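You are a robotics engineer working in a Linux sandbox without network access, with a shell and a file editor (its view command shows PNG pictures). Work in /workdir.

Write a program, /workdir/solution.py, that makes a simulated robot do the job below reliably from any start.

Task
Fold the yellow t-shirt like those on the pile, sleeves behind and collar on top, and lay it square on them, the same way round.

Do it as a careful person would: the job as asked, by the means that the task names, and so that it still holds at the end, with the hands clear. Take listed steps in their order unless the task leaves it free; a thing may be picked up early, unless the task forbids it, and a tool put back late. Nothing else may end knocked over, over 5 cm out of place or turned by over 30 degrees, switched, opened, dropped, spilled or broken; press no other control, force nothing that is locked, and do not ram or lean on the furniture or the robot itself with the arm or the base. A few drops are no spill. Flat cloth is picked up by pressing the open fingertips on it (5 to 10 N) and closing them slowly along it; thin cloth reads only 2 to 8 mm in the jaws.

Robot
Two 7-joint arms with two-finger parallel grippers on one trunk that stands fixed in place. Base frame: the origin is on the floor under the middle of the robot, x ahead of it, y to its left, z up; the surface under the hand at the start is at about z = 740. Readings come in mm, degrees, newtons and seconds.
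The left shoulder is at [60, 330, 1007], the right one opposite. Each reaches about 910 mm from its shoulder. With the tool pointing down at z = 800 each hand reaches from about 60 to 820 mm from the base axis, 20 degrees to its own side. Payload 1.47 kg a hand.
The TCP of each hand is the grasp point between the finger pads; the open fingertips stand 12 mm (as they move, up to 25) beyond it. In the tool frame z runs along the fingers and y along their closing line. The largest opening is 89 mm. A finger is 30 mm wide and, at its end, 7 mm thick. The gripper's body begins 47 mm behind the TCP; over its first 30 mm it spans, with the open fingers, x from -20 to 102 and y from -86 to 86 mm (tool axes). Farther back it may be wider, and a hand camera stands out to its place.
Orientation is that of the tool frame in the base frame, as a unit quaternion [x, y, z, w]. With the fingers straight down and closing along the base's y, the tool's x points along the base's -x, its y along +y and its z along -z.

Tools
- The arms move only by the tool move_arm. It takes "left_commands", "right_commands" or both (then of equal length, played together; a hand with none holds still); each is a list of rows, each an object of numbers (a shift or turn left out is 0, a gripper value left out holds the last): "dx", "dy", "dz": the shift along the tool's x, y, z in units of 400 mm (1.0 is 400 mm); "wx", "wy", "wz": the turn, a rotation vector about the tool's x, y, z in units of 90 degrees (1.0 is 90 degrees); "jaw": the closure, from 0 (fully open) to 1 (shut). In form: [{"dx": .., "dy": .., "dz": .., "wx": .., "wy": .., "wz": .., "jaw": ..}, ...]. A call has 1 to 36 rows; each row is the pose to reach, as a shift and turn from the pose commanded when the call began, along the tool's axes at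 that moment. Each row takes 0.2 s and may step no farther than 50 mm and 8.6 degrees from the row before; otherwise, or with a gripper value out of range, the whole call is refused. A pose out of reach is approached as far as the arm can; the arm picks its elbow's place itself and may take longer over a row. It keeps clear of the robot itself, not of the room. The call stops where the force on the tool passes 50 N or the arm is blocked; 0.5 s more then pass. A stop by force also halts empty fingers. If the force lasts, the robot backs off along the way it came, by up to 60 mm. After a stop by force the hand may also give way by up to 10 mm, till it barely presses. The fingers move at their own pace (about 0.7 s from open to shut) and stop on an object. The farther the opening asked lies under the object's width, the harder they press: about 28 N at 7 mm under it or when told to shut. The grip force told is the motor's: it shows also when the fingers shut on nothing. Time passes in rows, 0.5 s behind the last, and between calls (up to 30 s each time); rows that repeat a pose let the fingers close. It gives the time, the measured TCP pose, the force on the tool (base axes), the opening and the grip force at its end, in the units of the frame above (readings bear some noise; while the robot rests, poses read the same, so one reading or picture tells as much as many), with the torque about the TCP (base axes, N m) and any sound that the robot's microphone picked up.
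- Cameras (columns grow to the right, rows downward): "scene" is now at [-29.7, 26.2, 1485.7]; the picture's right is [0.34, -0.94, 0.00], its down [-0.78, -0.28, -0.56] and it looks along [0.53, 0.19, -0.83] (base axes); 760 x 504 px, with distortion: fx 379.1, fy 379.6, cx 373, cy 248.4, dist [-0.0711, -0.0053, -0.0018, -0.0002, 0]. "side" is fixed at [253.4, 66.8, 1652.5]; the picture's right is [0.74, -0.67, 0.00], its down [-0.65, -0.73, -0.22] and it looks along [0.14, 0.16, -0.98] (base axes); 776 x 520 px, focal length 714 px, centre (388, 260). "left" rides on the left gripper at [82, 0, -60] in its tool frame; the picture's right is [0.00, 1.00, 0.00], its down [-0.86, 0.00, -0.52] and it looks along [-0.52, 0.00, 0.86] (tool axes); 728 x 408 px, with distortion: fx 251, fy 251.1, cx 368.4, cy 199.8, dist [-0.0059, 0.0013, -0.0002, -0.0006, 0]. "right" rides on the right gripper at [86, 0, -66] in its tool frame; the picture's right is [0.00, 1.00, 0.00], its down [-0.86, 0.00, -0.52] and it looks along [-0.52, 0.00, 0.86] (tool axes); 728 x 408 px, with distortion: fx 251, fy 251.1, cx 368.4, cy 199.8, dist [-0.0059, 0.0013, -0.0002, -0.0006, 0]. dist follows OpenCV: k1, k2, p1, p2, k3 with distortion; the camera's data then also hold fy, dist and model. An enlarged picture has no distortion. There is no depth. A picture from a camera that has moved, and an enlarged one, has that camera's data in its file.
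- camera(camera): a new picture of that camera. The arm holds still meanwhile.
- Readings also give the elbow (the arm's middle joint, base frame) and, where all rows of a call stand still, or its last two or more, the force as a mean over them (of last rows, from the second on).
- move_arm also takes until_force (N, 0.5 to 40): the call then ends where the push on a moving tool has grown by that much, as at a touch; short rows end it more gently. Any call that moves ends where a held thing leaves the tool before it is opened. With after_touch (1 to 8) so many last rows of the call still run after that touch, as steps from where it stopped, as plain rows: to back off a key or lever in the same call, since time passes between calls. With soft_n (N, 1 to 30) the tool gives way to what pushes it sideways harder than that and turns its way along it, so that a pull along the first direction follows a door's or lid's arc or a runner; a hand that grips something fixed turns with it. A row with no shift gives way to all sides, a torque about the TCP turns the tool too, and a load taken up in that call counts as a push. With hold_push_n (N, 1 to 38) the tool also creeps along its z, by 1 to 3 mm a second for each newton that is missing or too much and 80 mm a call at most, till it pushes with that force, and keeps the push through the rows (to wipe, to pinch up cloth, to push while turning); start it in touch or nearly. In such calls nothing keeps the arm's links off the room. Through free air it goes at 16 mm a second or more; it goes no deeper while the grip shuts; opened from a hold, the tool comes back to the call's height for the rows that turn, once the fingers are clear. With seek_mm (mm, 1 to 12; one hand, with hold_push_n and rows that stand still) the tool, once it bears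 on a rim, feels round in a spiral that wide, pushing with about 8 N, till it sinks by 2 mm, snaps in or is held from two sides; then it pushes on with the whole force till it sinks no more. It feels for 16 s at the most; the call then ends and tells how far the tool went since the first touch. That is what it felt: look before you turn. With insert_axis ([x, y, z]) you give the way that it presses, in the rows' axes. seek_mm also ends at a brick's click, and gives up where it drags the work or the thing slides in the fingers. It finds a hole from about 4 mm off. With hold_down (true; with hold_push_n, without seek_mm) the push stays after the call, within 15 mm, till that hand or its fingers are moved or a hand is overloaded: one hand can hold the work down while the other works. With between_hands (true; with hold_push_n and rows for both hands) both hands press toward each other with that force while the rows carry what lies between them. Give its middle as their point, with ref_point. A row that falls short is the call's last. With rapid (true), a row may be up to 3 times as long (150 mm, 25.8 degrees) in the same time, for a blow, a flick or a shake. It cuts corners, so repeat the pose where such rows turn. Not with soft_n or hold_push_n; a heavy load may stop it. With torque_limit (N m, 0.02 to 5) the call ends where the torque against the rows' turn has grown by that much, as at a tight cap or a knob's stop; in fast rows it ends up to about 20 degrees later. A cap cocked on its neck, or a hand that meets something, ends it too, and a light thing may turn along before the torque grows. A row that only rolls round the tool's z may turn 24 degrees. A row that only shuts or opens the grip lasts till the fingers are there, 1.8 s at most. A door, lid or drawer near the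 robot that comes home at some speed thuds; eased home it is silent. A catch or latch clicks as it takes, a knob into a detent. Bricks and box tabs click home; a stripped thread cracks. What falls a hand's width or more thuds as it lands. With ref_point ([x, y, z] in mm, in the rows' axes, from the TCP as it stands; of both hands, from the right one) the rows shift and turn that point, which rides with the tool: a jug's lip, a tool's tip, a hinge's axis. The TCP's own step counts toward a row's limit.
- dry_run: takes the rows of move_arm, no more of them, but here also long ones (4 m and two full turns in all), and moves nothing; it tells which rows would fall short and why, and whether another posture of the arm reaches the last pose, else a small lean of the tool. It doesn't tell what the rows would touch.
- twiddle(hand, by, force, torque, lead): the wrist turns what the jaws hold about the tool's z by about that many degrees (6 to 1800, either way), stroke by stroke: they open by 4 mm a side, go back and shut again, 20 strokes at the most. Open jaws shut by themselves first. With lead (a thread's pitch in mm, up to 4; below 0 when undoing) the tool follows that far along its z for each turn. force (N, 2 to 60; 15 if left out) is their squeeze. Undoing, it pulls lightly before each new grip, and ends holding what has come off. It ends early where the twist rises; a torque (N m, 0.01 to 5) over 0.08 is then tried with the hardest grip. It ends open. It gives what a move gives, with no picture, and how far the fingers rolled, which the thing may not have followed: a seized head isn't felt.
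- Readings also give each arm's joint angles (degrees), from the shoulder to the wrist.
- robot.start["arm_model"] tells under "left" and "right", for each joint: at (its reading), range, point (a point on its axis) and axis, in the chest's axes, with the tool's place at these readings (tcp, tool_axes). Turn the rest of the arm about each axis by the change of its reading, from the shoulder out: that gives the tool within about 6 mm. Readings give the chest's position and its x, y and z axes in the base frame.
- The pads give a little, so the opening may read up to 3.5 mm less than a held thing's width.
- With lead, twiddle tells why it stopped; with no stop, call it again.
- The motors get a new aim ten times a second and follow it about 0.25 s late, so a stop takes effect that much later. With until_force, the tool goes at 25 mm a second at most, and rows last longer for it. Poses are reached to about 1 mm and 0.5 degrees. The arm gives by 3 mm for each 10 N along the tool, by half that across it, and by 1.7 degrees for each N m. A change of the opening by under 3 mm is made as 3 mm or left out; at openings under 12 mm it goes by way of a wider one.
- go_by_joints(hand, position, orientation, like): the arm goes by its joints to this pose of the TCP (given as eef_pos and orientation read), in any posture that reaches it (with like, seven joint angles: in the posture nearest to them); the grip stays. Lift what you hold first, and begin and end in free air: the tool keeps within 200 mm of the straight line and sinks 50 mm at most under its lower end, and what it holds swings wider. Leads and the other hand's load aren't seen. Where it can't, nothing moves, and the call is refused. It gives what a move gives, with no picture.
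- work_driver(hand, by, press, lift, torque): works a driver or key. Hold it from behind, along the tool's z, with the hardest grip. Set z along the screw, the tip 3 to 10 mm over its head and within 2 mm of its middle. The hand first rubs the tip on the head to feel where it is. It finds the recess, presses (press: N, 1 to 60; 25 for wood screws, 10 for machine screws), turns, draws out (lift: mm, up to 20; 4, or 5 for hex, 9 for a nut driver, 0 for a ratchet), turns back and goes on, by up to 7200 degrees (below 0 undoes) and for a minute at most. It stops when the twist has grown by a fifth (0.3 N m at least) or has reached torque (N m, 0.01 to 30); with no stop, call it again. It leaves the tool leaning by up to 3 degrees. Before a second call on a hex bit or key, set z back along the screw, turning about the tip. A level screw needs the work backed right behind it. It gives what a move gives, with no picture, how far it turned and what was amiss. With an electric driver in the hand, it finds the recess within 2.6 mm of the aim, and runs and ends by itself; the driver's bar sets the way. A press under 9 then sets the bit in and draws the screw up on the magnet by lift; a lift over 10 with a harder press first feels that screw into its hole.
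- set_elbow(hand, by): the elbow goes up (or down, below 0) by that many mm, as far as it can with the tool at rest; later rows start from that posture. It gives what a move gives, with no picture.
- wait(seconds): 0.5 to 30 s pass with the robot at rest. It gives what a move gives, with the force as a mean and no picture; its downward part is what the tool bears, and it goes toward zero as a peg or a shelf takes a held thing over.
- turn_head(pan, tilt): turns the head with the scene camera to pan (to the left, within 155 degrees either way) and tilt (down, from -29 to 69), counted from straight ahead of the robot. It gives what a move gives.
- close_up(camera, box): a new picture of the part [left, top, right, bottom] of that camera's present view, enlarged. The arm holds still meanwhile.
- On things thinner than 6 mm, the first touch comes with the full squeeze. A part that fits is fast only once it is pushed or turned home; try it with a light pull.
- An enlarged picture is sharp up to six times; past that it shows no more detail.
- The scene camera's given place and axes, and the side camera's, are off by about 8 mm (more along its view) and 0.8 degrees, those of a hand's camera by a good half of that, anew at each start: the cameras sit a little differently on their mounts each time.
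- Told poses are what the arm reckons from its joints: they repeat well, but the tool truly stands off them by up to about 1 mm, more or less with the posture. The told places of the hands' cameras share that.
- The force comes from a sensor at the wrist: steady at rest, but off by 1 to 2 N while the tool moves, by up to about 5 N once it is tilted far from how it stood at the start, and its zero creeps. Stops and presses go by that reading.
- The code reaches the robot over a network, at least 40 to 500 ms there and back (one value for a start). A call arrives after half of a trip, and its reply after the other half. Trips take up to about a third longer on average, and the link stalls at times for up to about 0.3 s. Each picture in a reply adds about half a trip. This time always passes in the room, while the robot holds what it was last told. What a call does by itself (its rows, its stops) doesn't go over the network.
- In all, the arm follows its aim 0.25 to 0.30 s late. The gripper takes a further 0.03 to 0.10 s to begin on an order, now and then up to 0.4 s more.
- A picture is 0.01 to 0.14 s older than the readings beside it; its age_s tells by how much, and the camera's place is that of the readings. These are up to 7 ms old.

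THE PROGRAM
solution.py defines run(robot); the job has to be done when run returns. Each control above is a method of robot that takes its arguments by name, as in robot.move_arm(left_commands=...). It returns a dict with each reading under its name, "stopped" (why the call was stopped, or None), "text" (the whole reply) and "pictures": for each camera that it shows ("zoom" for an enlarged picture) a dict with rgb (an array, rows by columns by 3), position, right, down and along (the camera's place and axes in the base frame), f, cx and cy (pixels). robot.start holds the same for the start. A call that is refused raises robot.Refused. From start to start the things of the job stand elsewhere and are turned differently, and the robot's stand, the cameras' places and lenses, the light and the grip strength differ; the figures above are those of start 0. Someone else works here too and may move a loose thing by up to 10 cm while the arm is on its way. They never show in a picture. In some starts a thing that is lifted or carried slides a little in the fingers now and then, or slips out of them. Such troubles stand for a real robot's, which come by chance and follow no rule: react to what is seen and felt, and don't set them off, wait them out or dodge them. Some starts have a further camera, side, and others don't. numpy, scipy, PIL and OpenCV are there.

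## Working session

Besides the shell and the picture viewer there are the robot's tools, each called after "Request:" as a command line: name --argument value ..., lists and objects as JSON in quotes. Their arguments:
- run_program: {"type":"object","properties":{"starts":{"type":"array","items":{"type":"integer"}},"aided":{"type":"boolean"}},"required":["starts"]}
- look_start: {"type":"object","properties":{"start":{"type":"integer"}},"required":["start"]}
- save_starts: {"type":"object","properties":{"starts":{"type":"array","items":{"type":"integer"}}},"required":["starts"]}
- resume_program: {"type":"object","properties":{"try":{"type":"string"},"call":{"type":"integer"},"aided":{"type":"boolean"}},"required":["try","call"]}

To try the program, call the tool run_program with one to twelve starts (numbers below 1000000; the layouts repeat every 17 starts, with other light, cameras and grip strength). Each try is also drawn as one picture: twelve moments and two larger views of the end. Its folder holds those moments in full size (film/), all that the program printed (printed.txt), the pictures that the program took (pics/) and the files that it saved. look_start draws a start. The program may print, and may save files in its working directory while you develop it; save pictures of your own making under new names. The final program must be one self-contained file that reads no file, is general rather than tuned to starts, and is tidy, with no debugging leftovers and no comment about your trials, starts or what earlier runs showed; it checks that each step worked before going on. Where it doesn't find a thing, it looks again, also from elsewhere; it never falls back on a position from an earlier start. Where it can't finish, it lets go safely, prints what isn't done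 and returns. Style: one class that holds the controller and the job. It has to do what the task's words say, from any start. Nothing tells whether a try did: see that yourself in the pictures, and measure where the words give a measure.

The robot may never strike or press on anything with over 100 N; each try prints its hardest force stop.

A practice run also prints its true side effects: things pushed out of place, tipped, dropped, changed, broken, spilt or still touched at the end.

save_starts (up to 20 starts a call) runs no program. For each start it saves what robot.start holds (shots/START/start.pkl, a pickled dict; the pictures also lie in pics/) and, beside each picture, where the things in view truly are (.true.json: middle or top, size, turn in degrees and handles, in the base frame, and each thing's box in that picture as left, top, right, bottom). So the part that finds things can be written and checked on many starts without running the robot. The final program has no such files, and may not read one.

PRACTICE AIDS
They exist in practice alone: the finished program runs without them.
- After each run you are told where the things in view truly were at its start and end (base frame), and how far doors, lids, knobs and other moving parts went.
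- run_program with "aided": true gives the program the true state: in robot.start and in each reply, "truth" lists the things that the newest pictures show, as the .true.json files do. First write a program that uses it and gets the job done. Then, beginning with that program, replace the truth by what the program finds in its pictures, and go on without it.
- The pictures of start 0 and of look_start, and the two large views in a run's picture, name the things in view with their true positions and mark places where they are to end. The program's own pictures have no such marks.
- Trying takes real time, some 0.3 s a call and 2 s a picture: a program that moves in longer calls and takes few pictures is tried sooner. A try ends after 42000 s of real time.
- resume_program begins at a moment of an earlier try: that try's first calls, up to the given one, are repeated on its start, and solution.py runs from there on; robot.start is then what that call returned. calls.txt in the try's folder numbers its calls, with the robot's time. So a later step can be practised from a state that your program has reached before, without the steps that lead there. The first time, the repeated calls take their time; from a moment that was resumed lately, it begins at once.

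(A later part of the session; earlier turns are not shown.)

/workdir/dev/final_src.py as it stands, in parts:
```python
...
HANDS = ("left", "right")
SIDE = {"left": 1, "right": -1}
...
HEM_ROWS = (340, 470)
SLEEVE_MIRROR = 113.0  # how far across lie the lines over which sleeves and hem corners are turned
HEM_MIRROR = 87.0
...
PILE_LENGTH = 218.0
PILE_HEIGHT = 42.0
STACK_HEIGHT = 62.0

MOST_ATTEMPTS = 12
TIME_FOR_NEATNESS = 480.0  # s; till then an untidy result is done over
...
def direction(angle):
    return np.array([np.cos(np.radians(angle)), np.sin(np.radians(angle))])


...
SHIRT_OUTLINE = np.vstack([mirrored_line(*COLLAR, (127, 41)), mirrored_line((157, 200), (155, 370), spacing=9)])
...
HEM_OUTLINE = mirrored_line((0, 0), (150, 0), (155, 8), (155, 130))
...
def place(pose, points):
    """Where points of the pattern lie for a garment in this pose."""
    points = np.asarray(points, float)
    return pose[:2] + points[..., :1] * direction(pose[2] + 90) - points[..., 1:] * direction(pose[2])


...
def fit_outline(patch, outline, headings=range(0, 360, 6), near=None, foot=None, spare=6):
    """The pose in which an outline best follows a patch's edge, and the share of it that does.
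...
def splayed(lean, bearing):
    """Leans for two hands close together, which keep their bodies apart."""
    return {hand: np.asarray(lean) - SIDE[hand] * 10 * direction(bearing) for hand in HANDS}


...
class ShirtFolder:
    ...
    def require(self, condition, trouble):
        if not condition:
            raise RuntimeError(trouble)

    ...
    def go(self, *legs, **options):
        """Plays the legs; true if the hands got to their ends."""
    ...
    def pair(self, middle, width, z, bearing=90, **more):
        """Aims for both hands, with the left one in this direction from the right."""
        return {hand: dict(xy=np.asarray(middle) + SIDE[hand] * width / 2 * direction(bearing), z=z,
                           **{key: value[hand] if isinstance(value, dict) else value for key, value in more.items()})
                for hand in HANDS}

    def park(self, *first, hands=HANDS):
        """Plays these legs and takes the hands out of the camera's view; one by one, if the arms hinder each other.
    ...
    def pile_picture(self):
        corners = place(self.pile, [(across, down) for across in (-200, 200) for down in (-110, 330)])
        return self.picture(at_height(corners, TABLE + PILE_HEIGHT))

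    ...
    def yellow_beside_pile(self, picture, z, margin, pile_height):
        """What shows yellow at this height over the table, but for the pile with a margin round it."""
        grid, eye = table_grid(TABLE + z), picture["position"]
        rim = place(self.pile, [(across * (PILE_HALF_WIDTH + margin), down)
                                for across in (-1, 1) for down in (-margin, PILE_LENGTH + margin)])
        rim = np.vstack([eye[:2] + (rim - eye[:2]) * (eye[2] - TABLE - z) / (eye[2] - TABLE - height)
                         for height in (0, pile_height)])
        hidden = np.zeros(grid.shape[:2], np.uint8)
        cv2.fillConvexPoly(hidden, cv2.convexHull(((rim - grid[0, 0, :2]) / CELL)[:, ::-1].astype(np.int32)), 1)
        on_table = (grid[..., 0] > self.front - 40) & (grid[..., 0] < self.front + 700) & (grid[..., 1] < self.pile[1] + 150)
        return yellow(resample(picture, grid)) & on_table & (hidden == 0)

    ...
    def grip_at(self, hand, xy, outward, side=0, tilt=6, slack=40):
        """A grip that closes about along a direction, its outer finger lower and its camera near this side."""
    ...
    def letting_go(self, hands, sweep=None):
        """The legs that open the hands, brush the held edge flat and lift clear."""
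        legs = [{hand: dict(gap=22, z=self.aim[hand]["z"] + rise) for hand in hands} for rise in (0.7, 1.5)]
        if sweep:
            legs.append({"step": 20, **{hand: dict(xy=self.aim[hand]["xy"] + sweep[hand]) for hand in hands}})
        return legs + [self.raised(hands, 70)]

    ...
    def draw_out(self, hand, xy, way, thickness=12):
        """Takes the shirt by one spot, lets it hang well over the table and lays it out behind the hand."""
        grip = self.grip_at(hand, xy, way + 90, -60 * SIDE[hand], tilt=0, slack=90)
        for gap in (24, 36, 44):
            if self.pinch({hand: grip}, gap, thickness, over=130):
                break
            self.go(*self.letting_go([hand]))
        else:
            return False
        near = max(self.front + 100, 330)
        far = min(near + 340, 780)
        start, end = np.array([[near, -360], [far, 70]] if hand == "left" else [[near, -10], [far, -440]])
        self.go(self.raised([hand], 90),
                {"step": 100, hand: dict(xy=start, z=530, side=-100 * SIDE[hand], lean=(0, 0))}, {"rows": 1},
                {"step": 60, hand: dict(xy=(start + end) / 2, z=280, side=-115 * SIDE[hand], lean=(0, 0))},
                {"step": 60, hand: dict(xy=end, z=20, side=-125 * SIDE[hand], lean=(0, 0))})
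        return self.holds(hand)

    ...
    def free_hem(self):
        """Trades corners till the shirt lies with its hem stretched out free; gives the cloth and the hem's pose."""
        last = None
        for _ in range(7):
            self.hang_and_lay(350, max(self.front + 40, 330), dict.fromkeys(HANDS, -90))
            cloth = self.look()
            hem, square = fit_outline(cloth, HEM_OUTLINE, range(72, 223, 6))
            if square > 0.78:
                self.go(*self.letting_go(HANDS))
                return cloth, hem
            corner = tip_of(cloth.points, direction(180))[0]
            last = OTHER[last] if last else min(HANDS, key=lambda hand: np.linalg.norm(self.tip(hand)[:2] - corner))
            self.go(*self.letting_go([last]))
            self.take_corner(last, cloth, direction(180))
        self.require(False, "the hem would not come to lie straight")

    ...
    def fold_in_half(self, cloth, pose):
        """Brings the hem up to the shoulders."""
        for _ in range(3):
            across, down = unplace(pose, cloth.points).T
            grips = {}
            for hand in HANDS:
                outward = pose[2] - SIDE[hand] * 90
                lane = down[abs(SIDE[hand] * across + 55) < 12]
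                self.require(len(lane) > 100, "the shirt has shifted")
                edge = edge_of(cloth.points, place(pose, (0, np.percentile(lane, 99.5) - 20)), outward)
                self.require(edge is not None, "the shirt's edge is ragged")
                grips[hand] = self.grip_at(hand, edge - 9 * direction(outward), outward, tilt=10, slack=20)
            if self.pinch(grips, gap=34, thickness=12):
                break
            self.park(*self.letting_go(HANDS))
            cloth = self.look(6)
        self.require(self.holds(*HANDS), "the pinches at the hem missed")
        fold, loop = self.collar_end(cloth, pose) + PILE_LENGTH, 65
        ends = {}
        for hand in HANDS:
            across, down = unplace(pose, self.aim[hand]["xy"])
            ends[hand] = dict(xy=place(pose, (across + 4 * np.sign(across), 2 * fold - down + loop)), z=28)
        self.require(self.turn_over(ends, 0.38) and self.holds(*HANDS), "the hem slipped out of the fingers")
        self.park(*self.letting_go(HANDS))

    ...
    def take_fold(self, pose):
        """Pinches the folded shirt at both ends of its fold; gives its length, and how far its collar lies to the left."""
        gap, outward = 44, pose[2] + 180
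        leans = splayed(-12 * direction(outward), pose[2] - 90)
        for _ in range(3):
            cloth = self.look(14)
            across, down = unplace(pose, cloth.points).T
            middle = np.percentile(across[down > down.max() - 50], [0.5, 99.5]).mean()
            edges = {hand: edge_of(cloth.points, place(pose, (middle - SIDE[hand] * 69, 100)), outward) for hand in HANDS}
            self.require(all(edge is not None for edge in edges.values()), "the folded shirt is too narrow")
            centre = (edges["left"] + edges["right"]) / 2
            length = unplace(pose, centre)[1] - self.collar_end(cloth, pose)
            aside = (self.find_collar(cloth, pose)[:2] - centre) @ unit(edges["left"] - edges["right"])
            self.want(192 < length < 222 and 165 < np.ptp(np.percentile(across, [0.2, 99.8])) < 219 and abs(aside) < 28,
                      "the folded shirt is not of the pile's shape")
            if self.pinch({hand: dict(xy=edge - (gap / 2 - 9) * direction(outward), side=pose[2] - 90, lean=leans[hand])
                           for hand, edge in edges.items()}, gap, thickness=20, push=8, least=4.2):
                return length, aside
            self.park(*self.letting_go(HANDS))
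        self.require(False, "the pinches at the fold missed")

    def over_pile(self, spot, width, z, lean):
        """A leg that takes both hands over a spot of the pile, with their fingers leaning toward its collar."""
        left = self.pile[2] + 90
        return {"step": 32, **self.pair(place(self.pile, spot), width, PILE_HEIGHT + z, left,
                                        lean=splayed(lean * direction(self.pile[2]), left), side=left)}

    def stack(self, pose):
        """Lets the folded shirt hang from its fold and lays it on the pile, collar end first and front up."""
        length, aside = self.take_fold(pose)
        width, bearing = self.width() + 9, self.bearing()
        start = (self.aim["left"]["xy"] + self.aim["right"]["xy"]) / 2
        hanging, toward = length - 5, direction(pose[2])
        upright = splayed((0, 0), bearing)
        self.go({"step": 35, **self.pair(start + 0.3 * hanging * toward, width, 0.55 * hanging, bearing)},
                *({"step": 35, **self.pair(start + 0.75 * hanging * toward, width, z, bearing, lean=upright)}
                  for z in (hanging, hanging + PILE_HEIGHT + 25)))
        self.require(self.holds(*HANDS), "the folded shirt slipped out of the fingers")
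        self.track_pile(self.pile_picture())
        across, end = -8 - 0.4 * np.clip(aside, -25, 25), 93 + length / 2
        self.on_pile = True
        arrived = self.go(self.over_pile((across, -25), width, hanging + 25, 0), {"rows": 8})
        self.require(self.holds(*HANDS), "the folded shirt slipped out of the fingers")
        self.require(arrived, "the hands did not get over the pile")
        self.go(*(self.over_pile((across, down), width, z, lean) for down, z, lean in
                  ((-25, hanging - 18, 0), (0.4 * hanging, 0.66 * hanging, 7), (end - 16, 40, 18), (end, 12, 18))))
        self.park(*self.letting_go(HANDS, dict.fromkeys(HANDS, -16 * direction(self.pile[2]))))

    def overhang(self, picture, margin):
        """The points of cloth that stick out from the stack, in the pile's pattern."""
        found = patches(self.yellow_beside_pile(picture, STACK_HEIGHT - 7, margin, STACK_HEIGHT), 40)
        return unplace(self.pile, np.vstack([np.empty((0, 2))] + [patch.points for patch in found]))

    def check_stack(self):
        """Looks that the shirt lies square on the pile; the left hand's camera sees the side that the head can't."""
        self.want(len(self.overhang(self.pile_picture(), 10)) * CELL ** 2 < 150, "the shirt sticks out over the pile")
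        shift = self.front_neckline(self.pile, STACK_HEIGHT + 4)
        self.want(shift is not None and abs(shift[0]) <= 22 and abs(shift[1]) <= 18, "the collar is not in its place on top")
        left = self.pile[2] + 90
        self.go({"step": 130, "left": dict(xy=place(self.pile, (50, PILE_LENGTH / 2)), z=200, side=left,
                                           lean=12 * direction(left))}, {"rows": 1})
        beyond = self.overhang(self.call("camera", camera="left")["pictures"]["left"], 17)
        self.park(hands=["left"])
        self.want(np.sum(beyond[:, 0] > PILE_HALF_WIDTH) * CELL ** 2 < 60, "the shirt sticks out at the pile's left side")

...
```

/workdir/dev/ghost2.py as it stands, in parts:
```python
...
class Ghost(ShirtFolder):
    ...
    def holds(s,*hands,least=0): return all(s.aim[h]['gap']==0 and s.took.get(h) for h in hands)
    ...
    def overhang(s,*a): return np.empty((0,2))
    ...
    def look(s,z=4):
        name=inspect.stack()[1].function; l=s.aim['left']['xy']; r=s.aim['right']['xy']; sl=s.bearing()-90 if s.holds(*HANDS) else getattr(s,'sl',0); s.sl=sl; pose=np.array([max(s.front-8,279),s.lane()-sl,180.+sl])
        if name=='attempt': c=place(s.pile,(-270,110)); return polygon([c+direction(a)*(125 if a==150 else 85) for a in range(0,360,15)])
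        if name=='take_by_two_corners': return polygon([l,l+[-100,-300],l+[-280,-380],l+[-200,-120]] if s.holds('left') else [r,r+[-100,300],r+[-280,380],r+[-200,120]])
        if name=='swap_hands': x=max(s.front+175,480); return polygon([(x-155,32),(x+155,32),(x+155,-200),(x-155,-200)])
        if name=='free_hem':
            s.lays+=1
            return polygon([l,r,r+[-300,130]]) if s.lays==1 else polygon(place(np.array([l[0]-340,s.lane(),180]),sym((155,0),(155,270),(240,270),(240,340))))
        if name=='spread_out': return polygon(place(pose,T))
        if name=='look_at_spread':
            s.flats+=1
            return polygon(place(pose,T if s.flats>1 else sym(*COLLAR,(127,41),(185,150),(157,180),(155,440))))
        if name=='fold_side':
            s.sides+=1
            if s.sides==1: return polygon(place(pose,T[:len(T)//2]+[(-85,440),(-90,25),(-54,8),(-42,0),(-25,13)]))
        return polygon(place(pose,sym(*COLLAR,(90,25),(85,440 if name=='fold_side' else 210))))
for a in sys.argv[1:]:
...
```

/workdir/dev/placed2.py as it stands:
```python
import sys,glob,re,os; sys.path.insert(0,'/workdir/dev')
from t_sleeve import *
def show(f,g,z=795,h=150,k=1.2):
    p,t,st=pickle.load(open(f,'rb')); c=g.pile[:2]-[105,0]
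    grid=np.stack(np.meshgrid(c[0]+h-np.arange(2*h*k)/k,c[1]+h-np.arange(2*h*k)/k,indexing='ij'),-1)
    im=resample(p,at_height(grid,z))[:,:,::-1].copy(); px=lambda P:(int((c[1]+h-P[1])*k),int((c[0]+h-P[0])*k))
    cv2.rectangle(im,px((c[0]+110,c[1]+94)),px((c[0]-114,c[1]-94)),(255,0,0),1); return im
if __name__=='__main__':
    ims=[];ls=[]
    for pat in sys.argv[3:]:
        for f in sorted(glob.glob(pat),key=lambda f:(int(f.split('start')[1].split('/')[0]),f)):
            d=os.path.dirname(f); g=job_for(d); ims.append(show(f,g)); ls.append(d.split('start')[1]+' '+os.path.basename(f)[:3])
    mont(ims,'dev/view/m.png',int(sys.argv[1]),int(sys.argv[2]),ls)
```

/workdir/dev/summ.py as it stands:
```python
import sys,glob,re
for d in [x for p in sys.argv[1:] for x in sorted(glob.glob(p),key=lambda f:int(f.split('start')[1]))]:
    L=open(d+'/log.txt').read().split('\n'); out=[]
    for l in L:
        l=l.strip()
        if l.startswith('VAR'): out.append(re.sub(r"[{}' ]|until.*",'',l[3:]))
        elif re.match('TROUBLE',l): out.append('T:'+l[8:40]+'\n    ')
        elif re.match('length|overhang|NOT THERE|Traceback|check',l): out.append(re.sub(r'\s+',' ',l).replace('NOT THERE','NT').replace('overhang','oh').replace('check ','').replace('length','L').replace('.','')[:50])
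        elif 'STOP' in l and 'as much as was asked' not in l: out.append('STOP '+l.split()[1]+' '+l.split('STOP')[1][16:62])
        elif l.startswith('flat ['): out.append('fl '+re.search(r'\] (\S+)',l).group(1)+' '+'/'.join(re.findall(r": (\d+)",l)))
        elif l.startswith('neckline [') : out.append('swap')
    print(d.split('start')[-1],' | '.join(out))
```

View /workdir/dev/view/m.png

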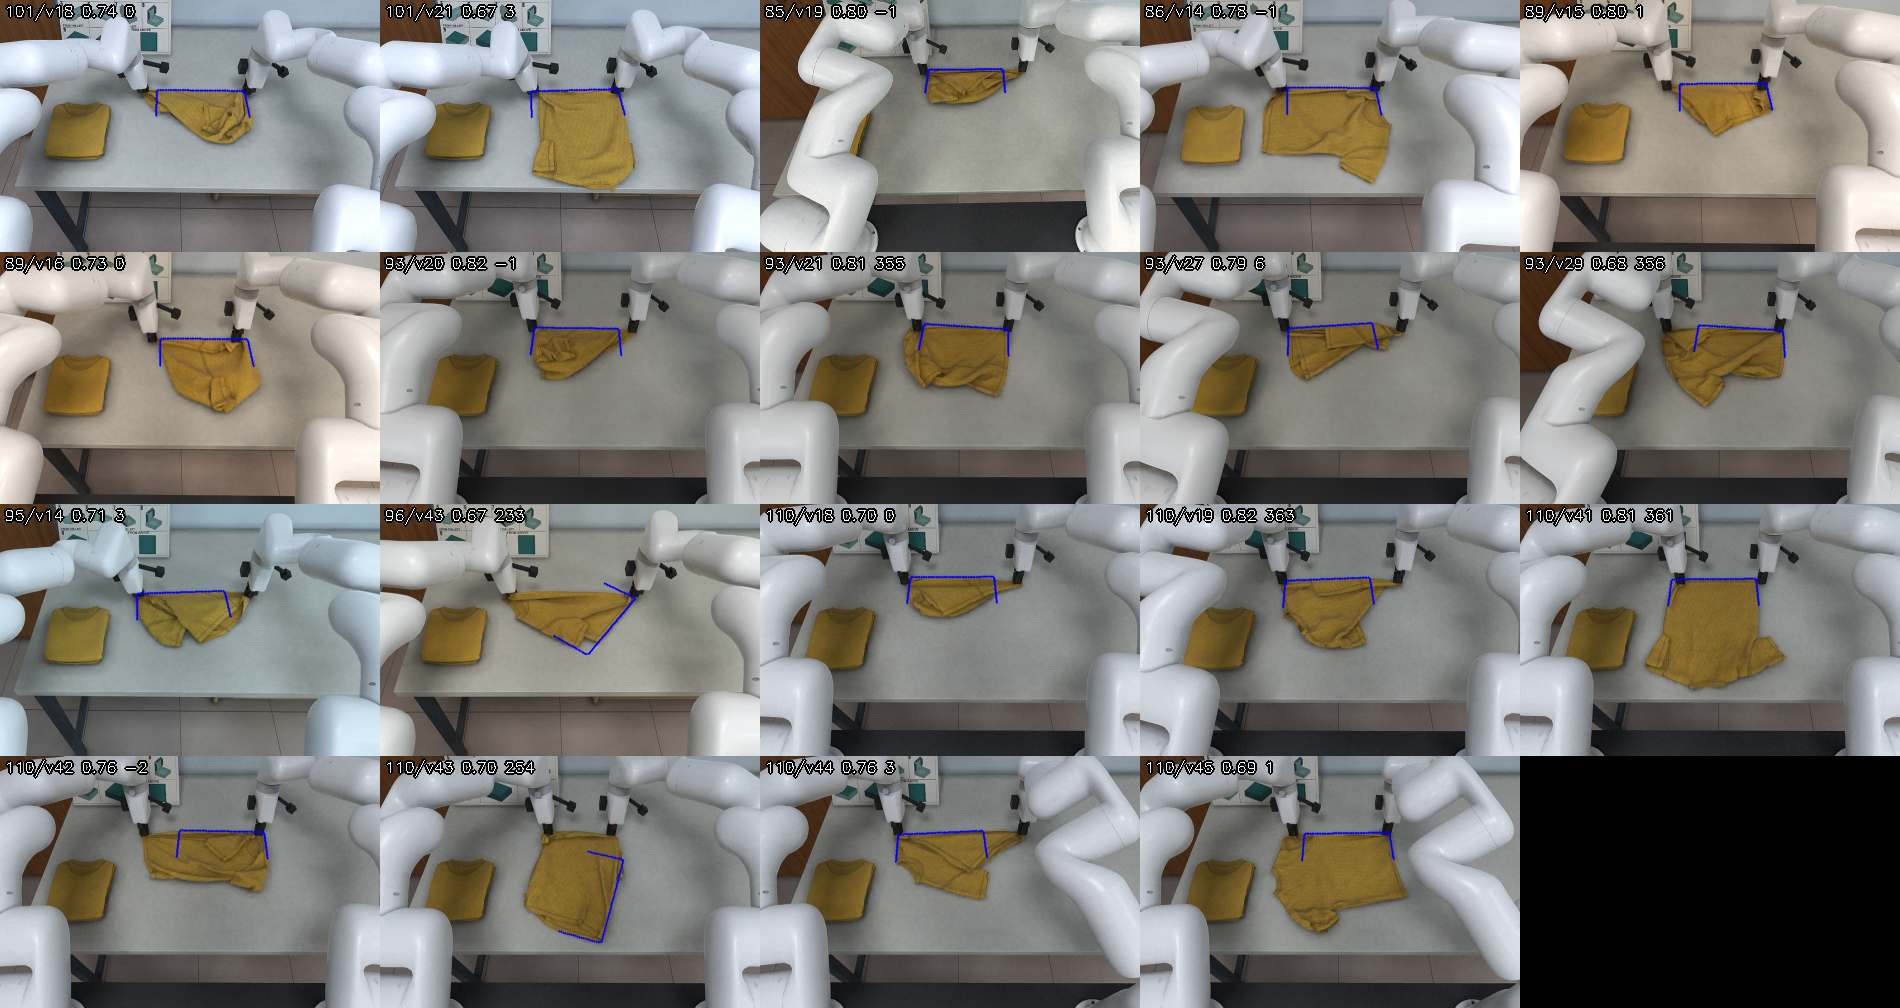

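```bash
cd /workdir; cp dev/final_src.py dev/final_021.py; python3 - <<'EOF'
p='dev/final_src.py'; s=open(p).read()
def rep(a,b,n=1):
    global s
    assert s.count(a)==n,(s.count(a),a)
    s=s.replace(a,b)
rep('SLEEVE_MIRROR = 113.0','SLEEVE_MIRROR = 111.5')
rep('''STACK_HEIGHT = 62.0
''','''STACK_HEIGHT = 62.0
COLLAR_ROOM = 10.0  # by which a collar's tips may stand out from the pile
''')
rep('for down in (-margin, PILE_LENGTH + margin)])','for down in (-COLLAR_ROOM - margin, PILE_LENGTH + margin)])')
rep('''            hem, square = fit_outline(cloth, HEM_OUTLINE, range(72, 223, 6))
''','''            held_by_hem = fit_outline(cloth, SHIRT_OUTLINE, range(150, 211, 6))[1] > 0.66
            hem, square = fit_outline(cloth, HEM_OUTLINE, range(-30, 31, 6) if held_by_hem else range(72, 223, 6))
''')
rep('''        grip = self.grip_at(hand, xy, way + 90, -60 * SIDE[hand], tilt=0, slack=90)
        for gap in (24, 36, 44):
''','''        for gap, deeper in ((24, 0), (36, 8), (44, 18)):
            grip = self.grip_at(hand, xy - deeper * direction(way), way + 90, -60 * SIDE[hand], tilt=0, slack=90)
''')
rep('+ PILE_LENGTH, 65','+ PILE_LENGTH, 80')
rep('192 < length < 222','199 < length < 229')
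a=s.index('    def over_pile(self'); b=s.index('    def stack(self')
s=s[:a]+'''    def over_pile(self, target, ahead, width, z, lean):
        """A leg that takes both hands over the pile, ahead of the pose of the shirt's fold, their fingers leaning ahead."""
        way, left = direction(target[2]), target[2] + 90
        return {"step": 32, **self.pair(target[:2] + ahead * way, width, PILE_HEIGHT + z, left,
                                        lean=splayed(lean * way, left), side=left)}

'''+s[b:]
a=s.index('        across, end = -8'); b=s.index('    def overhang(self')
s=s[:a]+'''        end = 90 + length / 2
        target = np.r_[place(self.pile, (0, end)), self.pile[2] - 2 - 0.13 * np.clip(aside, -25, 25)]
        self.on_pile = True
        arrived = self.go(self.over_pile(target, end + 32, width, hanging + 25, 0), {"rows": 8})
        self.require(self.holds(*HANDS), "the folded shirt slipped out of the fingers")
        self.require(arrived, "the hands did not get over the pile")
        self.go(*(self.over_pile(target, ahead, width, z, lean) for ahead, z, lean in
                  ((end + 32, hanging - 18, 0), (0.57 * hanging, 0.66 * hanging, 7), (16, 40, 18), (0, 12, 18))))
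        self.park(*self.letting_go(HANDS, dict.fromkeys(HANDS, -16 * direction(target[2]))))

'''+s[b:]
rep('self.pile_picture(), 10))','self.pile_picture(), 12))')
open(p,'w').write(s)
EOF
sed -i 's/^    if abs(wrap(h1.*/    if fl>0.55: print(f,round(s0,2),round(fl,2))\n    if 0:/; s/^mont.*//' dev/t_hem2.py; python3 dev/t_hem2.py
sed -i "s/440 if name=='fold_side' else 210/440 if name=='fold_side' else 216/" dev/ghost2.py
cat dev/final_src.py dev/addon.py > solution.py; python3 dev/ghost2.py 0 1 7 10 2>&1 | grep -v "^    \[" | cut -c1-220
```

```text
88
runs/020_start101/v05_laid.pkl 0.55 0.69
runs/020_start86/v15_laid.pkl 0.57 0.71
runs/020_start87/v15_laid.pkl 0.47 0.72
runs/020_start92/v15_laid.pkl 0.61 0.72
runs/020_start96/v26_laid.pkl 0.6 0.69
runs/020_start99/v15_laid.pkl 0.4 0.78
runs/021_start110/v21_laid.pkl 0.81 0.56
runs/021_start110/v41_laid.pkl 0.63 0.76
runs/021_start110/v45_laid.pkl 0.51 0.56
runs/021_start110/v48_laid.pkl 0.64 0.7
===== 0
At 142 s the work broke off: the collar is not in its place on top.
The shirt lies folded on the pile.
t 279.8
===== 1
At 142 s the work broke off: the collar is not in its place on top.
The shirt lies folded on the pile.
t 280.0
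===== 7
At 141 s the work broke off: the collar is not in its place on top.
The shirt lies folded on the pile.
t 278.0
===== 10
At 143 s the work broke off: the collar is not in its place on top.
The shirt lies folded on the pile.
t 281.4
```

```bash
cd /workdir; sed -i 's/held_by_hem = fit_outline(cloth, SHIRT_OUTLINE/held_by_hem = self.width() < 340 and fit_outline(cloth, SHIRT_OUTLINE/' dev/final_src.py; cat dev/final_src.py dev/addon.py > solution.py; python3 dev/ghost2.py 8 2>&1 | grep -v "^    \[" | cut -c1-220; awk 'length>125{print FILENAME": "FNR": "length}' dev/final_src.py
```

```text
===== 8
At 141 s the work broke off: the collar is not in its place on top.
The shirt lies folded on the pile.
t 278.8
dev/final_src.py: 218: 129
```

Request:
run_program --starts '[119,120,121,123,124,126,127,129,130,131,133,135]'

```text
start 119: the program ran to its end; ended at 193 s after 87 calls; force stops 0; side effects: none; picture: runs/022_start119/film.png
truly, at the start (base frame, mm): yellow t-shirt middle [432.0, 152.0, 770.0], its own corners (two of the hem, then the upper outer ends) [[400.0, 146.0, 751.0], [424.0, 136.0, 741.0], [473.0, 57.0, 741.0], [430.0, 255.0, 742.0]], the middle of its top edge [481.0, 160.0, 742.0], 22% lying open; folded yellow t-shirt middle [392.0, 465.0, 771.0], turned -89.0 degrees; folded yellow t-shirt middle [402.0, 469.0, 750.0], turned -91.0 degrees
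truly, at the end (base frame, mm): yellow t-shirt middle [380.0, 461.0, 796.0], its own corners (two of the hem, then the upper outer ends) [[485.0, 514.0, 783.0], [456.0, 384.0, 787.0], [410.0, 477.0, 793.0], [401.0, 436.0, 811.0]], the middle of its top edge [497.0, 466.0, 783.0], 29% lying open; folded yellow t-shirt middle [392.0, 465.0, 771.0], turned -89.0 degrees; folded yellow t-shirt middle [402.0, 469.0, 750.0], turned -91.0 degrees
The shirt lies folded on the pile.

start 120: the program ran to its end; ended at 473 s after 249 calls; force stops 2, the hardest at 53 N; side effects: tee on the floor; picture: runs/022_start120/film.png
truly, at the start (base frame, mm): yellow t-shirt middle [574.0, -35.0, 770.0], its own corners (two of the hem, then the upper outer ends) [[542.0, -43.0, 751.0], [566.0, -52.0, 741.0], [617.0, -130.0, 741.0], [569.0, 67.0, 742.0]], the middle of its top edge [623.0, -26.0, 742.0], 22% lying open; folded yellow t-shirt middle [542.0, 216.0, 771.0], turned -89.0 degrees; folded yellow t-shirt middle [552.0, 220.0, 750.0], turned -91.0 degrees
truly, at the end (base frame, mm): yellow t-shirt middle [364.0, 40.0, 23.0], its own corners (two of the hem, then the upper outer ends) [[337.0, 64.0, 2.0], [372.0, -27.0, 2.0], [488.0, 11.0, 12.0], [437.0, 159.0, 21.0]], the middle of its top edge [342.0, 83.0, 68.0], 25% lying open; folded yellow t-shirt middle [542.0, 216.0, 771.0], turned -89.0 degrees; folded yellow t-shirt middle [552.0, 220.0, 750.0], turned -91.0 degrees
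At 132 s the work broke off: the hands did not get over the pile.
At 302 s the work broke off: the hands did not get over the pile.
At 437 s the work broke off: the hands did not get over the pile.
At 452 s the work broke off: the loose shirt is not to be seen on the table.
At 462 s the work broke off: the loose shirt is not to be seen on the table.
At 471 s the work broke off: the loose shirt is not to be seen on the table.
Not done: the shirt is not folded and laid on the pile.

start 121: the program ran to its end; ended at 144 s after 72 calls; force stops 0; side effects: none; picture: runs/022_start121/film.png
truly, at the start (base frame, mm): yellow t-shirt middle [517.0, -100.0, 770.0], its own corners (two of the hem, then the upper outer ends) [[485.0, -109.0, 751.0], [509.0, -117.0, 741.0], [564.0, -193.0, 741.0], [506.0, 2.0, 742.0]], the middle of its top edge [564.0, -89.0, 742.0], 22% lying open; folded yellow t-shirt middle [442.0, 215.0, 771.0], turned -89.0 degrees; folded yellow t-shirt middle [452.0, 220.0, 750.0], turned -91.0 degrees
truly, at the end (base frame, mm): yellow t-shirt middle [424.0, 216.0, 797.0], its own corners (two of the hem, then the upper outer ends) [[484.0, 240.0, 787.0], [507.0, 148.0, 784.0], [461.0, 262.0, 808.0], [476.0, 193.0, 806.0]], the middle of its top edge [544.0, 205.0, 783.0], 29% lying open; folded yellow t-shirt middle [442.0, 216.0, 771.0], turned -89.0 degrees; folded yellow t-shirt middle [452.0, 220.0, 750.0], turned -91.0 degrees
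The shirt lies folded on the pile.

start 123: the program ran to its end; ended at 160 s after 67 calls; force stops 0; side effects: none; picture: runs/022_start123/film.png
truly, at the start (base frame, mm): yellow t-shirt middle [602.0, -45.0, 770.0], its own corners (two of the hem, then the upper outer ends) [[569.0, -47.0, 751.0], [591.0, -60.0, 741.0], [628.0, -146.0, 741.0], [615.0, 57.0, 742.0]], the middle of its top edge [651.0, -45.0, 742.0], 22% lying open; folded yellow t-shirt middle [492.0, 266.0, 771.0], turned -89.0 degrees; folded yellow t-shirt middle [502.0, 270.0, 750.0], turned -91.0 degrees
truly, at the end (base frame, mm): yellow t-shirt middle [481.0, 266.0, 797.0], its own corners (two of the hem, then the upper outer ends) [[586.0, 327.0, 792.0], [563.0, 226.0, 790.0], [504.0, 300.0, 801.0], [541.0, 239.0, 810.0]], the middle of its top edge [598.0, 255.0, 783.0], 28% lying open; folded yellow t-shirt middle [492.0, 266.0, 771.0], turned -89.0 degrees; folded yellow t-shirt middle [502.0, 270.0, 750.0], turned -91.0 degrees
The shirt lies folded on the pile.

start 124: the program ran to its end; ended at 313 s after 146 calls; force stops 0; side effects: none; picture: runs/022_start124/film.png
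truly, at the start (base frame, mm): yellow t-shirt middle [469.0, -100.0, 770.0], its own corners (two of the hem, then the upper outer ends) [[436.0, -100.0, 751.0], [457.0, -114.0, 741.0], [491.0, -202.0, 741.0], [486.0, 1.0, 742.0]], the middle of its top edge [518.0, -102.0, 742.0], 22% lying open; folded yellow t-shirt middle [442.0, 215.0, 771.0], turned -89.0 degrees; folded yellow t-shirt middle [452.0, 220.0, 750.0], turned -91.0 degrees
truly, at the end (base frame, mm): yellow t-shirt middle [427.0, 217.0, 796.0], its own corners (two of the hem, then the upper outer ends) [[483.0, 291.0, 794.0], [479.0, 155.0, 783.0], [454.0, 218.0, 795.0], [476.0, 185.0, 794.0]], the middle of its top edge [563.0, 216.0, 776.0], 31% lying open; folded yellow t-shirt middle [442.0, 215.0, 771.0], turned -89.0 degrees; folded yellow t-shirt middle [452.0, 220.0, 750.0], turned -91.0 degrees
At 122 s the work broke off: the folded shirt is not of the pile's shape.
The shirt lies folded on the pile.

start 126: the program ran to its end; ended at 133 s after 64 calls; force stops 0; side effects: none; picture: runs/022_start126/film.png
truly, at the start (base frame, mm): yellow t-shirt middle [386.0, -69.0, 770.0], its own corners (two of the hem, then the upper outer ends) [[361.0, -91.0, 751.0], [387.0, -87.0, 741.0], [470.0, -129.0, 741.0], [329.0, 17.0, 742.0]], the middle of its top edge [423.0, -37.0, 742.0], 22% lying open; folded yellow t-shirt middle [392.0, 215.0, 771.0], turned -89.0 degrees; folded yellow t-shirt middle [402.0, 220.0, 750.0], turned -91.0 degrees
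truly, at the end (base frame, mm): yellow t-shirt middle [377.0, 220.0, 795.0], its own corners (two of the hem, then the upper outer ends) [[475.0, 271.0, 796.0], [455.0, 163.0, 786.0], [406.0, 257.0, 792.0], [419.0, 190.0, 798.0]], the middle of its top edge [500.0, 227.0, 783.0], 29% lying open; folded yellow t-shirt middle [392.0, 218.0, 771.0], turned -89.0 degrees; folded yellow t-shirt middle [402.0, 220.0, 750.0], turned -91.0 degrees
The shirt lies folded on the pile.

start 127: the program ran to its end; ended at 409 s after 183 calls; force stops 0; side effects: none; picture: runs/022_start127/film.png
truly, at the start (base frame, mm): yellow t-shirt middle [533.0, 65.0, 770.0], its own corners (two of the hem, then the upper outer ends) [[502.0, 56.0, 751.0], [526.0, 48.0, 741.0], [582.0, -27.0, 741.0], [522.0, 167.0, 742.0]], the middle of its top edge [581.0, 76.0, 742.0], 22% lying open; folded yellow t-shirt middle [442.0, 365.0, 771.0], turned -89.0 degrees; folded yellow t-shirt middle [452.0, 369.0, 750.0], turned -91.0 degrees
truly, at the end (base frame, mm): yellow t-shirt middle [428.0, 358.0, 796.0], its own corners (two of the hem, then the upper outer ends) [[538.0, 391.0, 786.0], [515.0, 300.0, 788.0], [466.0, 392.0, 801.0], [448.0, 337.0, 793.0]], the middle of its top edge [539.0, 374.0, 786.0], 27% lying open; folded yellow t-shirt middle [442.0, 365.0, 771.0], turned -89.0 degrees; folded yellow t-shirt middle [452.0, 369.0, 750.0], turned -91.0 degrees
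At 147 s the work broke off: the shirt sticks out over the pile.
At 233 s the work broke off: the pinches at a corner missed.
The shirt lies folded on the pile.

start 129: the program ran to its end; ended at 162 s after 75 calls; force stops 0; side effects: none; picture: runs/022_start129/film.png
truly, at the start (base frame, mm): yellow t-shirt middle [599.0, -4.0, 770.0], its own corners (two of the hem, then the upper outer ends) [[571.0, -22.0, 751.0], [597.0, -22.0, 741.0], [673.0, -76.0, 741.0], [556.0, 90.0, 742.0]], the middle of its top edge [640.0, 22.0, 742.0], 22% lying open; folded yellow t-shirt middle [592.0, 265.0, 771.0], turned -89.0 degrees; folded yellow t-shirt middle [602.0, 269.0, 750.0], turned -91.0 degrees
truly, at the end (base frame, mm): yellow t-shirt middle [575.0, 266.0, 796.0], its own corners (two of the hem, then the upper outer ends) [[670.0, 297.0, 787.0], [673.0, 226.0, 788.0], [558.0, 257.0, 787.0], [623.0, 236.0, 813.0]], the middle of its top edge [691.0, 253.0, 783.0], 27% lying open; folded yellow t-shirt middle [592.0, 265.0, 771.0], turned -89.0 degrees; folded yellow t-shirt middle [602.0, 269.0, 750.0], turned -91.0 degrees
The shirt lies folded on the pile.

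start 130: the program ran to its end; ended at 778 s after 331 calls; force stops 0; side effects: tee on the floor; picture: runs/022_start130/film.png
truly, at the start (base frame, mm): yellow t-shirt middle [589.0, -5.0, 770.0], its own corners (two of the hem, then the upper outer ends) [[556.0, -9.0, 751.0], [579.0, -20.0, 741.0], [623.0, -103.0, 741.0], [593.0, 98.0, 742.0]], the middle of its top edge [638.0, 0.0, 742.0], 22% lying open; folded yellow t-shirt middle [592.0, 266.0, 771.0], turned -89.0 degrees; folded yellow t-shirt middle [602.0, 270.0, 750.0], turned -91.0 degrees
truly, at the end (base frame, mm): yellow t-shirt middle [388.0, -173.0, 19.0], its own corners (two of the hem, then the upper outer ends) [[319.0, -256.0, 2.0], [399.0, -163.0, 36.0], [440.0, -12.0, 5.0], [466.0, -263.0, 1.0]], the middle of its top edge [429.0, -169.0, 2.0], 27% lying open; folded yellow t-shirt middle [592.0, 266.0, 771.0], turned -89.0 degrees; folded yellow t-shirt middle [602.0, 270.0, 750.0], turned -91.0 degrees
At 150 s the work broke off: the shirt sticks out at the pile's left side.
At 351 s the work broke off: the hem would not come to lie straight.
At 416 s the work broke off: an arm was blocked.
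At 438 s the work broke off: the shirt did not come along.
At 622 s the work broke off: the hem would not come to lie straight.
At 762 s the work broke off: the shirt slipped out of the fingers.
Not done: the shirt is not folded and laid on the pile.

start 131: the program ran to its end; ended at 372 s after 168 calls; force stops 0; side effects: none; picture: runs/022_start131/film.png
truly, at the start (base frame, mm): yellow t-shirt middle [477.0, 24.0, 770.0], its own corners (two of the hem, then the upper outer ends) [[448.0, 7.0, 751.0], [474.0, 6.0, 741.0], [548.0, -51.0, 741.0], [438.0, 119.0, 742.0]], the middle of its top edge [519.0, 48.0, 742.0], 22% lying open; folded yellow t-shirt middle [492.0, 266.0, 771.0], turned -89.0 degrees; folded yellow t-shirt middle [502.0, 270.0, 750.0], turned -91.0 degrees
truly, at the end (base frame, mm): yellow t-shirt middle [480.0, 267.0, 797.0], its own corners (two of the hem, then the upper outer ends) [[566.0, 301.0, 785.0], [548.0, 213.0, 786.0], [506.0, 293.0, 791.0], [480.0, 279.0, 800.0]], the middle of its top edge [601.0, 265.0, 783.0], 29% lying open; folded yellow t-shirt middle [492.0, 266.0, 771.0], turned -89.0 degrees; folded yellow t-shirt middle [502.0, 270.0, 750.0], turned -91.0 degrees
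At 176 s the work broke off: the collar is not in its place on top.
The shirt lies folded on the pile.

start 133: the program ran to its end; ended at 424 s after 187 calls; force stops 0; side effects: none; picture: runs/022_start133/film.png
truly, at the start (base frame, mm): yellow t-shirt middle [392.0, -28.0, 770.0], its own corners (two of the hem, then the upper outer ends) [[360.0, -38.0, 751.0], [384.0, -45.0, 741.0], [441.0, -119.0, 741.0], [379.0, 74.0, 742.0]], the middle of its top edge [439.0, -16.0, 742.0], 22% lying open; folded yellow t-shirt middle [392.0, 265.0, 771.0], turned -89.0 degrees; folded yellow t-shirt middle [402.0, 270.0, 750.0], turned -91.0 degrees
truly, at the end (base frame, mm): yellow t-shirt middle [387.0, 262.0, 795.0], its own corners (two of the hem, then the upper outer ends) [[485.0, 316.0, 786.0], [473.0, 215.0, 785.0], [433.0, 294.0, 806.0], [430.0, 251.0, 804.0]], the middle of its top edge [501.0, 258.0, 783.0], 29% lying open; folded yellow t-shirt middle [392.0, 265.0, 771.0], turned -89.0 degrees; folded yellow t-shirt middle [402.0, 270.0, 750.0], turned -91.0 degrees
At 149 s the work broke off: the collar is not in its place on top.
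The shirt lies folded on the pile.

start 135: the program ran to its end; ended at 152 s after 73 calls; force stops 0; side effects: none; picture: runs/022_start135/film.png
truly, at the start (base frame, mm): yellow t-shirt middle [582.0, -29.0, 770.0], its own corners (two of the hem, then the upper outer ends) [[549.0, -31.0, 751.0], [572.0, -44.0, 741.0], [610.0, -129.0, 741.0], [592.0, 73.0, 742.0]], the middle of its top edge [631.0, -27.0, 742.0], 22% lying open; folded yellow t-shirt middle [592.0, 266.0, 771.0], turned -89.0 degrees; folded yellow t-shirt middle [602.0, 270.0, 750.0], turned -91.0 degrees
truly, at the end (base frame, mm): yellow t-shirt middle [576.0, 262.0, 797.0], its own corners (two of the hem, then the upper outer ends) [[651.0, 285.0, 785.0], [640.0, 180.0, 783.0], [616.0, 307.0, 801.0], [638.0, 232.0, 806.0]], the middle of its top edge [693.0, 243.0, 783.0], 29% lying open; folded yellow t-shirt middle [592.0, 266.0, 771.0], turned -89.0 degrees; folded yellow t-shirt middle [602.0, 270.0, 750.0], turned -91.0 degrees
The shirt lies folded on the pile.
```

```bash
cd /workdir; python3 dev/summ.py 'runs/022_*' | cut -c1-250; grep -n -B8 -A14 "TROUBLE the hands did not" runs/022_start120/log.txt | cut -c1-330 | sed -n '1,24p;48,75p'
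```

```text
119 fl 0.97 192/154 | fl 0.99 196/157 | fl 1.0 206/224 | fl 0.99 219/231 | NT pinch | L 215 [-87 91] aside 12 | oh 0 0 | neck [ 4 -12] | oh 0 0
120 fl 0.91 234/202 | fl 0.99 233/235 | L 209 [-110 80] aside 10 | NT stack | T:the hands did not get over the p
     | STOP put_down 2 (right hand): the force on the tool passed i | NT put_down | NT clear_away | NT hang_and_lay | fl 0.96 198/229 | fl 0.97 199/236 | L 218 [-99 89] aside 18 | NT stack | T:the hands did not get over the p
     | STOP put_down 3 (right hand): the force on the tool passed i | NT put_down | NT clear_away | fl 0.99 201/232 | fl 0.97 209/239 | L 221 [-102 79] aside -10 | NT stack | T:the hands did not get over the p
     | NT put_down | NT clear_away | NT clear_away | T:the loose shirt is not to be see
     | T:the loose shirt is not to be see
     | T:the loose shirt is not to be see
    
121 fl 0.91 214/232 | fl 0.93 224/241 | NT pinch | L 219 [-100 92] aside 1 | NT pinch | oh 0 0 | neck [-8 -4] | oh 0 0
123 fl 1.0 230/232 | L 215 [-107 84] aside 3 | oh 0 0 | neck [ -6 -17] | oh 0 0
124 fl 0.71 215/203 | fl 0.89 223/237 | L 215 [-100 90] aside 31 | T:the folded shirt is not of the p
     | fl 0.65 177/169 | fl 0.99 225/218 | L 221 [-103 84] aside -13 | oh 0 0 | neck [-10 -18] | oh 0 0
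126 fl 1.0 224/227 | NT pinch | L 216 [-99 91] aside 17 | oh 0 0 | neck [ 8 -3] | oh 0 0
127 fl 0.89 193/205 | fl 1.0 221/235 | L 211 [-90 93] aside 1 | L 212 [-88 97] aside 10 | oh 1100 712 | T:the shirt sticks out over the pi
     | T:the pinches at a corner missed
     | swap | fl 0.95 219/223 | L 214 [-87 96] aside 19 | oh 0 0 | neck [16 -7] | oh 0 0
129 fl 0.96 235/200 | fl 0.93 237/217 | L 218 [-101 82] aside -3 | oh 0 0 | neck [-12 -8] | oh 0 0
130 fl 0.99 184/231 | fl 0.97 184/234 | L 212 [-99 93] aside 7 | oh 0 0 | neck [20 -4] | oh 204 204 | T:the shirt sticks out at the pile
     | T:the hem would not come to lie st
     | NT pinch | NT take_corner | STOP pinch 7 (left hand): the arm was blocked (arm near t | T:an arm was blocked
     | T:the shirt did not come along
     | NT pinch | NT take_corner | T:the hem would not come to lie st
     | STOP hang_and_lay 7 (right hand): the held thing left the tool;  | T:the shirt slipped out of the fin
    
131 fl 0.89 207/227 | fl 0.97 226/240 | L 221 [-89 95] aside -17 | oh 0 0 | neck [-28 -18] | T:the collar is not in its place o
     | fl 0.94 206/198 | fl 0.91 220/224 | L 216 [-100 96] aside 10 | oh 0 0 | neck [ 2 -14] | oh 0 0
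133 fl 0.71 194/164 | fl 0.96 215/182 | L 220 [-95 89] aside -13 | oh 120 120 | neck [-28 -15] | T:the collar is not in its place o
     | swap | fl 0.96 196/209 | fl 0.96 212/216 | L 216 [-89 91] aside 12 | oh 0 0 | neck [-16 -16] | oh 0 0
135 fl 0.99 197/233 | fl 0.97 203/243 | L 229 [-89 103] aside 1 | oh 0 0 | neck [-20 -15] | oh 72 0
146-      l [ 383.2 -108.8  267.6] F [0.5, -1.4, -0.2] gap 7.0 25.5 q [24, 6, 30, 102, 0, 64, 158]
147-      r [ 418.4 -241.9  268.6] F [-0.1, 1.0, -0.1] gap 7.0 9.9 q [-9, -21, 14, 126, 15, 77, -105]
148-   view 11 pile
149-   pile [419.4 224.4 177.8]
150-#67 stack move_arm rows 26 wall 149/4192 t=132.4 right hand out of reach, approached as far as the arm can: row 7 (row 7: the arm would meet the other arm; short by 15.0 mm and 6.0 degrees)
151-      l [400.4  17.5 271.2] F [27.1, 26.2, 1.6] gap 6.7 24.7 q [18, -7, 21, 113, 6, 70, 68]
152-      r [408.3 -49.3 269.7] F [-26.5, -26.5, -2.1] gap 7.0 10.2 q [-12, -21, 40, 124, 26, 64, -16]
153-   NOT THERE stack
154:   TROUBLE the hands did not get over the pile
155-#68 put_down move_arm rows 11 wall 175/4367 t=134.9 STOP stopped in row 2 (right hand): the force on the tool passed its limit at 50 N (the readings are from after the stop) (hand on the other arm); the commanded pose is now the measured one stops so far: 1, the hardest at 50 N
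156-      l [394.3  18.9 282.7] F [0.2, 0.4, 0.9] gap 6.7 24.9 q [-62, -57, 65, 107, 56, 101, 32]
157-      r [403.  -42.8 293.3] F [-2.4, 2.2, -0.8] gap 7.0 9.8 q [-10, -23, 38, 123, 27, 66, -18]
158-   NOT THERE put_down
159-#69 clear_away move_arm rows 9 wall 120/4487 t=138.2 stops so far: 1, the hardest at 50 N
160-      l [334.  500.4 263.1] F [-0.2, 0.0, 0.3] gap 21.8 0.1 q [-71, -38, 30, 135, 18, 78, -30]
161-      r [ 324.1 -623.3  265.4] F [0.5, -0.4, -0.1] gap 21.8 0.0 q [-43, -16, -4, 123, -2, 73, -25]
162-   NOT THERE clear_away
163-#70 clear_away go_by_joints rows 0 wall 6/4493 t=140.3 stops so far: 1, the hardest at 50 N
164-      l [329.8 499.9 260. ] F [-0.1, 0.1, 0.8] gap 21.8 0.1 q [-3, -34, -23, 136, -13, 77, 1]
165-   view 12 heap
166-   pile [419.4 224.4 177.8]
167-#72 pinch move_arm rows 8 wall 24/4519 t=143.1 stops so far: 1, the hardest at 50 N
168-      l [ 457.4 -100.4   16.2] F [0.0, 0.1, 1.2] gap 24.8 0.1 q [36, 36, 12, 100, -10, 45, 7]
--
--
510-      l [380.8 -43.6 281.3] F [-0.1, -0.5, 0.4] gap 5.9 6.7 q [2, -6, 43, 111, 11, 66, 138]
511-      r [ 393.2 -182.5  281.6] F [0.5, 1.1, -0.2] gap 7.0 8.9 q [-14, -27, 25, 128, 22, 78, -93]
512-   view 37 pile
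513-   pile [420.3 222.5 178.5]
514-#209 stack move_arm rows 23 wall 61/10355 t=436.8 right hand out of reach, approached as far as the arm can: row 6 (row 6: the arm would meet the other arm; short by 14.0 mm and 5.0 degrees) stops so far: 2, the hardest at 53 N
515-      l [396.3  49.8 282.3] F [22.5, 18.4, 0.0] gap 4.8 27.9 q [5, -11, 30, 114, 9, 75, 56]
516-      r [389.2  -7.6 282.8] F [-21.6, -18.3, 0.1] gap 6.7 8.3 q [-26, -28, 56, 120, 33, 69, -9]
517-   NOT THERE stack
518:   TROUBLE the hands did not get over the pile
519-#210 put_down move_arm rows 12 wall 39/10395 t=437.6 left hand out of reach, approached as far as the arm can: row 1 (row 1: the arm would meet the other arm; short by 12.0 mm and 0.0 degrees) right hand out of reach, approached as far as the arm can: row 1 (row 1: the arm would meet the other arm; short by 21.0 mm and 0.0 d
520-      l [395.8  50.3 315.7] F [25.1, 18.9, -4.6] gap 4.8 28.0 q [5, -10, 30, 108, 9, 81, 57]
521-      r [390.5  -6.3 315.8] F [-24.9, -18.3, 5.3] gap 6.7 8.2 q [-26, -28, 54, 116, 32, 73, -9]
522-   NOT THERE put_down
523-#211 clear_away move_arm rows 9 wall 19/10414 t=439.0 left hand out of reach, approached as far as the arm can: row 4 (row 4: the arm would meet the other arm; short by 13.0 mm and 0.0 degrees) right hand out of reach, approached as far as the arm can: row 4 (row 4: the arm would meet the other arm; short by 10.0 mm and 0.0 
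524-      l [396.   51.1 376.2] F [28.9, 22.7, 1.4] gap 21.5 0.1 q [4, -8, 29, 96, 8, 90, 58]
525-      r [392.4  -5.  376.8] F [-28.2, -22.2, -1.1] gap 21.8 0.1 q [-28, -26, 52, 105, 30, 81, -6]
526-   NOT THERE clear_away
527-#212 clear_away move_arm rows 7 wall 32/10445 t=441.8 stops so far: 2, the hardest at 53 N
528-      l [346.1 488.9 271.5] F [0.1, -0.1, 0.8] gap 21.5 0.0 q [-11, -34, -14, 136, -8, 74, -4]
529-   NOT THERE clear_away
530-#213 clear_away move_arm rows 9 wall 4/10450 t=444.1 stops so far: 2, the hardest at 53 N
531-      r [ 327.5 -618.7  261.2] F [0.3, -0.1, 0.3] gap 21.8 0.0 q [-53, -16, 5, 124, 2, 73, -29]
532-   view 38 heap
```

```bash
cd /workdir; python3 dev/placed2.py 5 380 'runs/022_*/v*placed.pkl'
```

```text
(no output)
```

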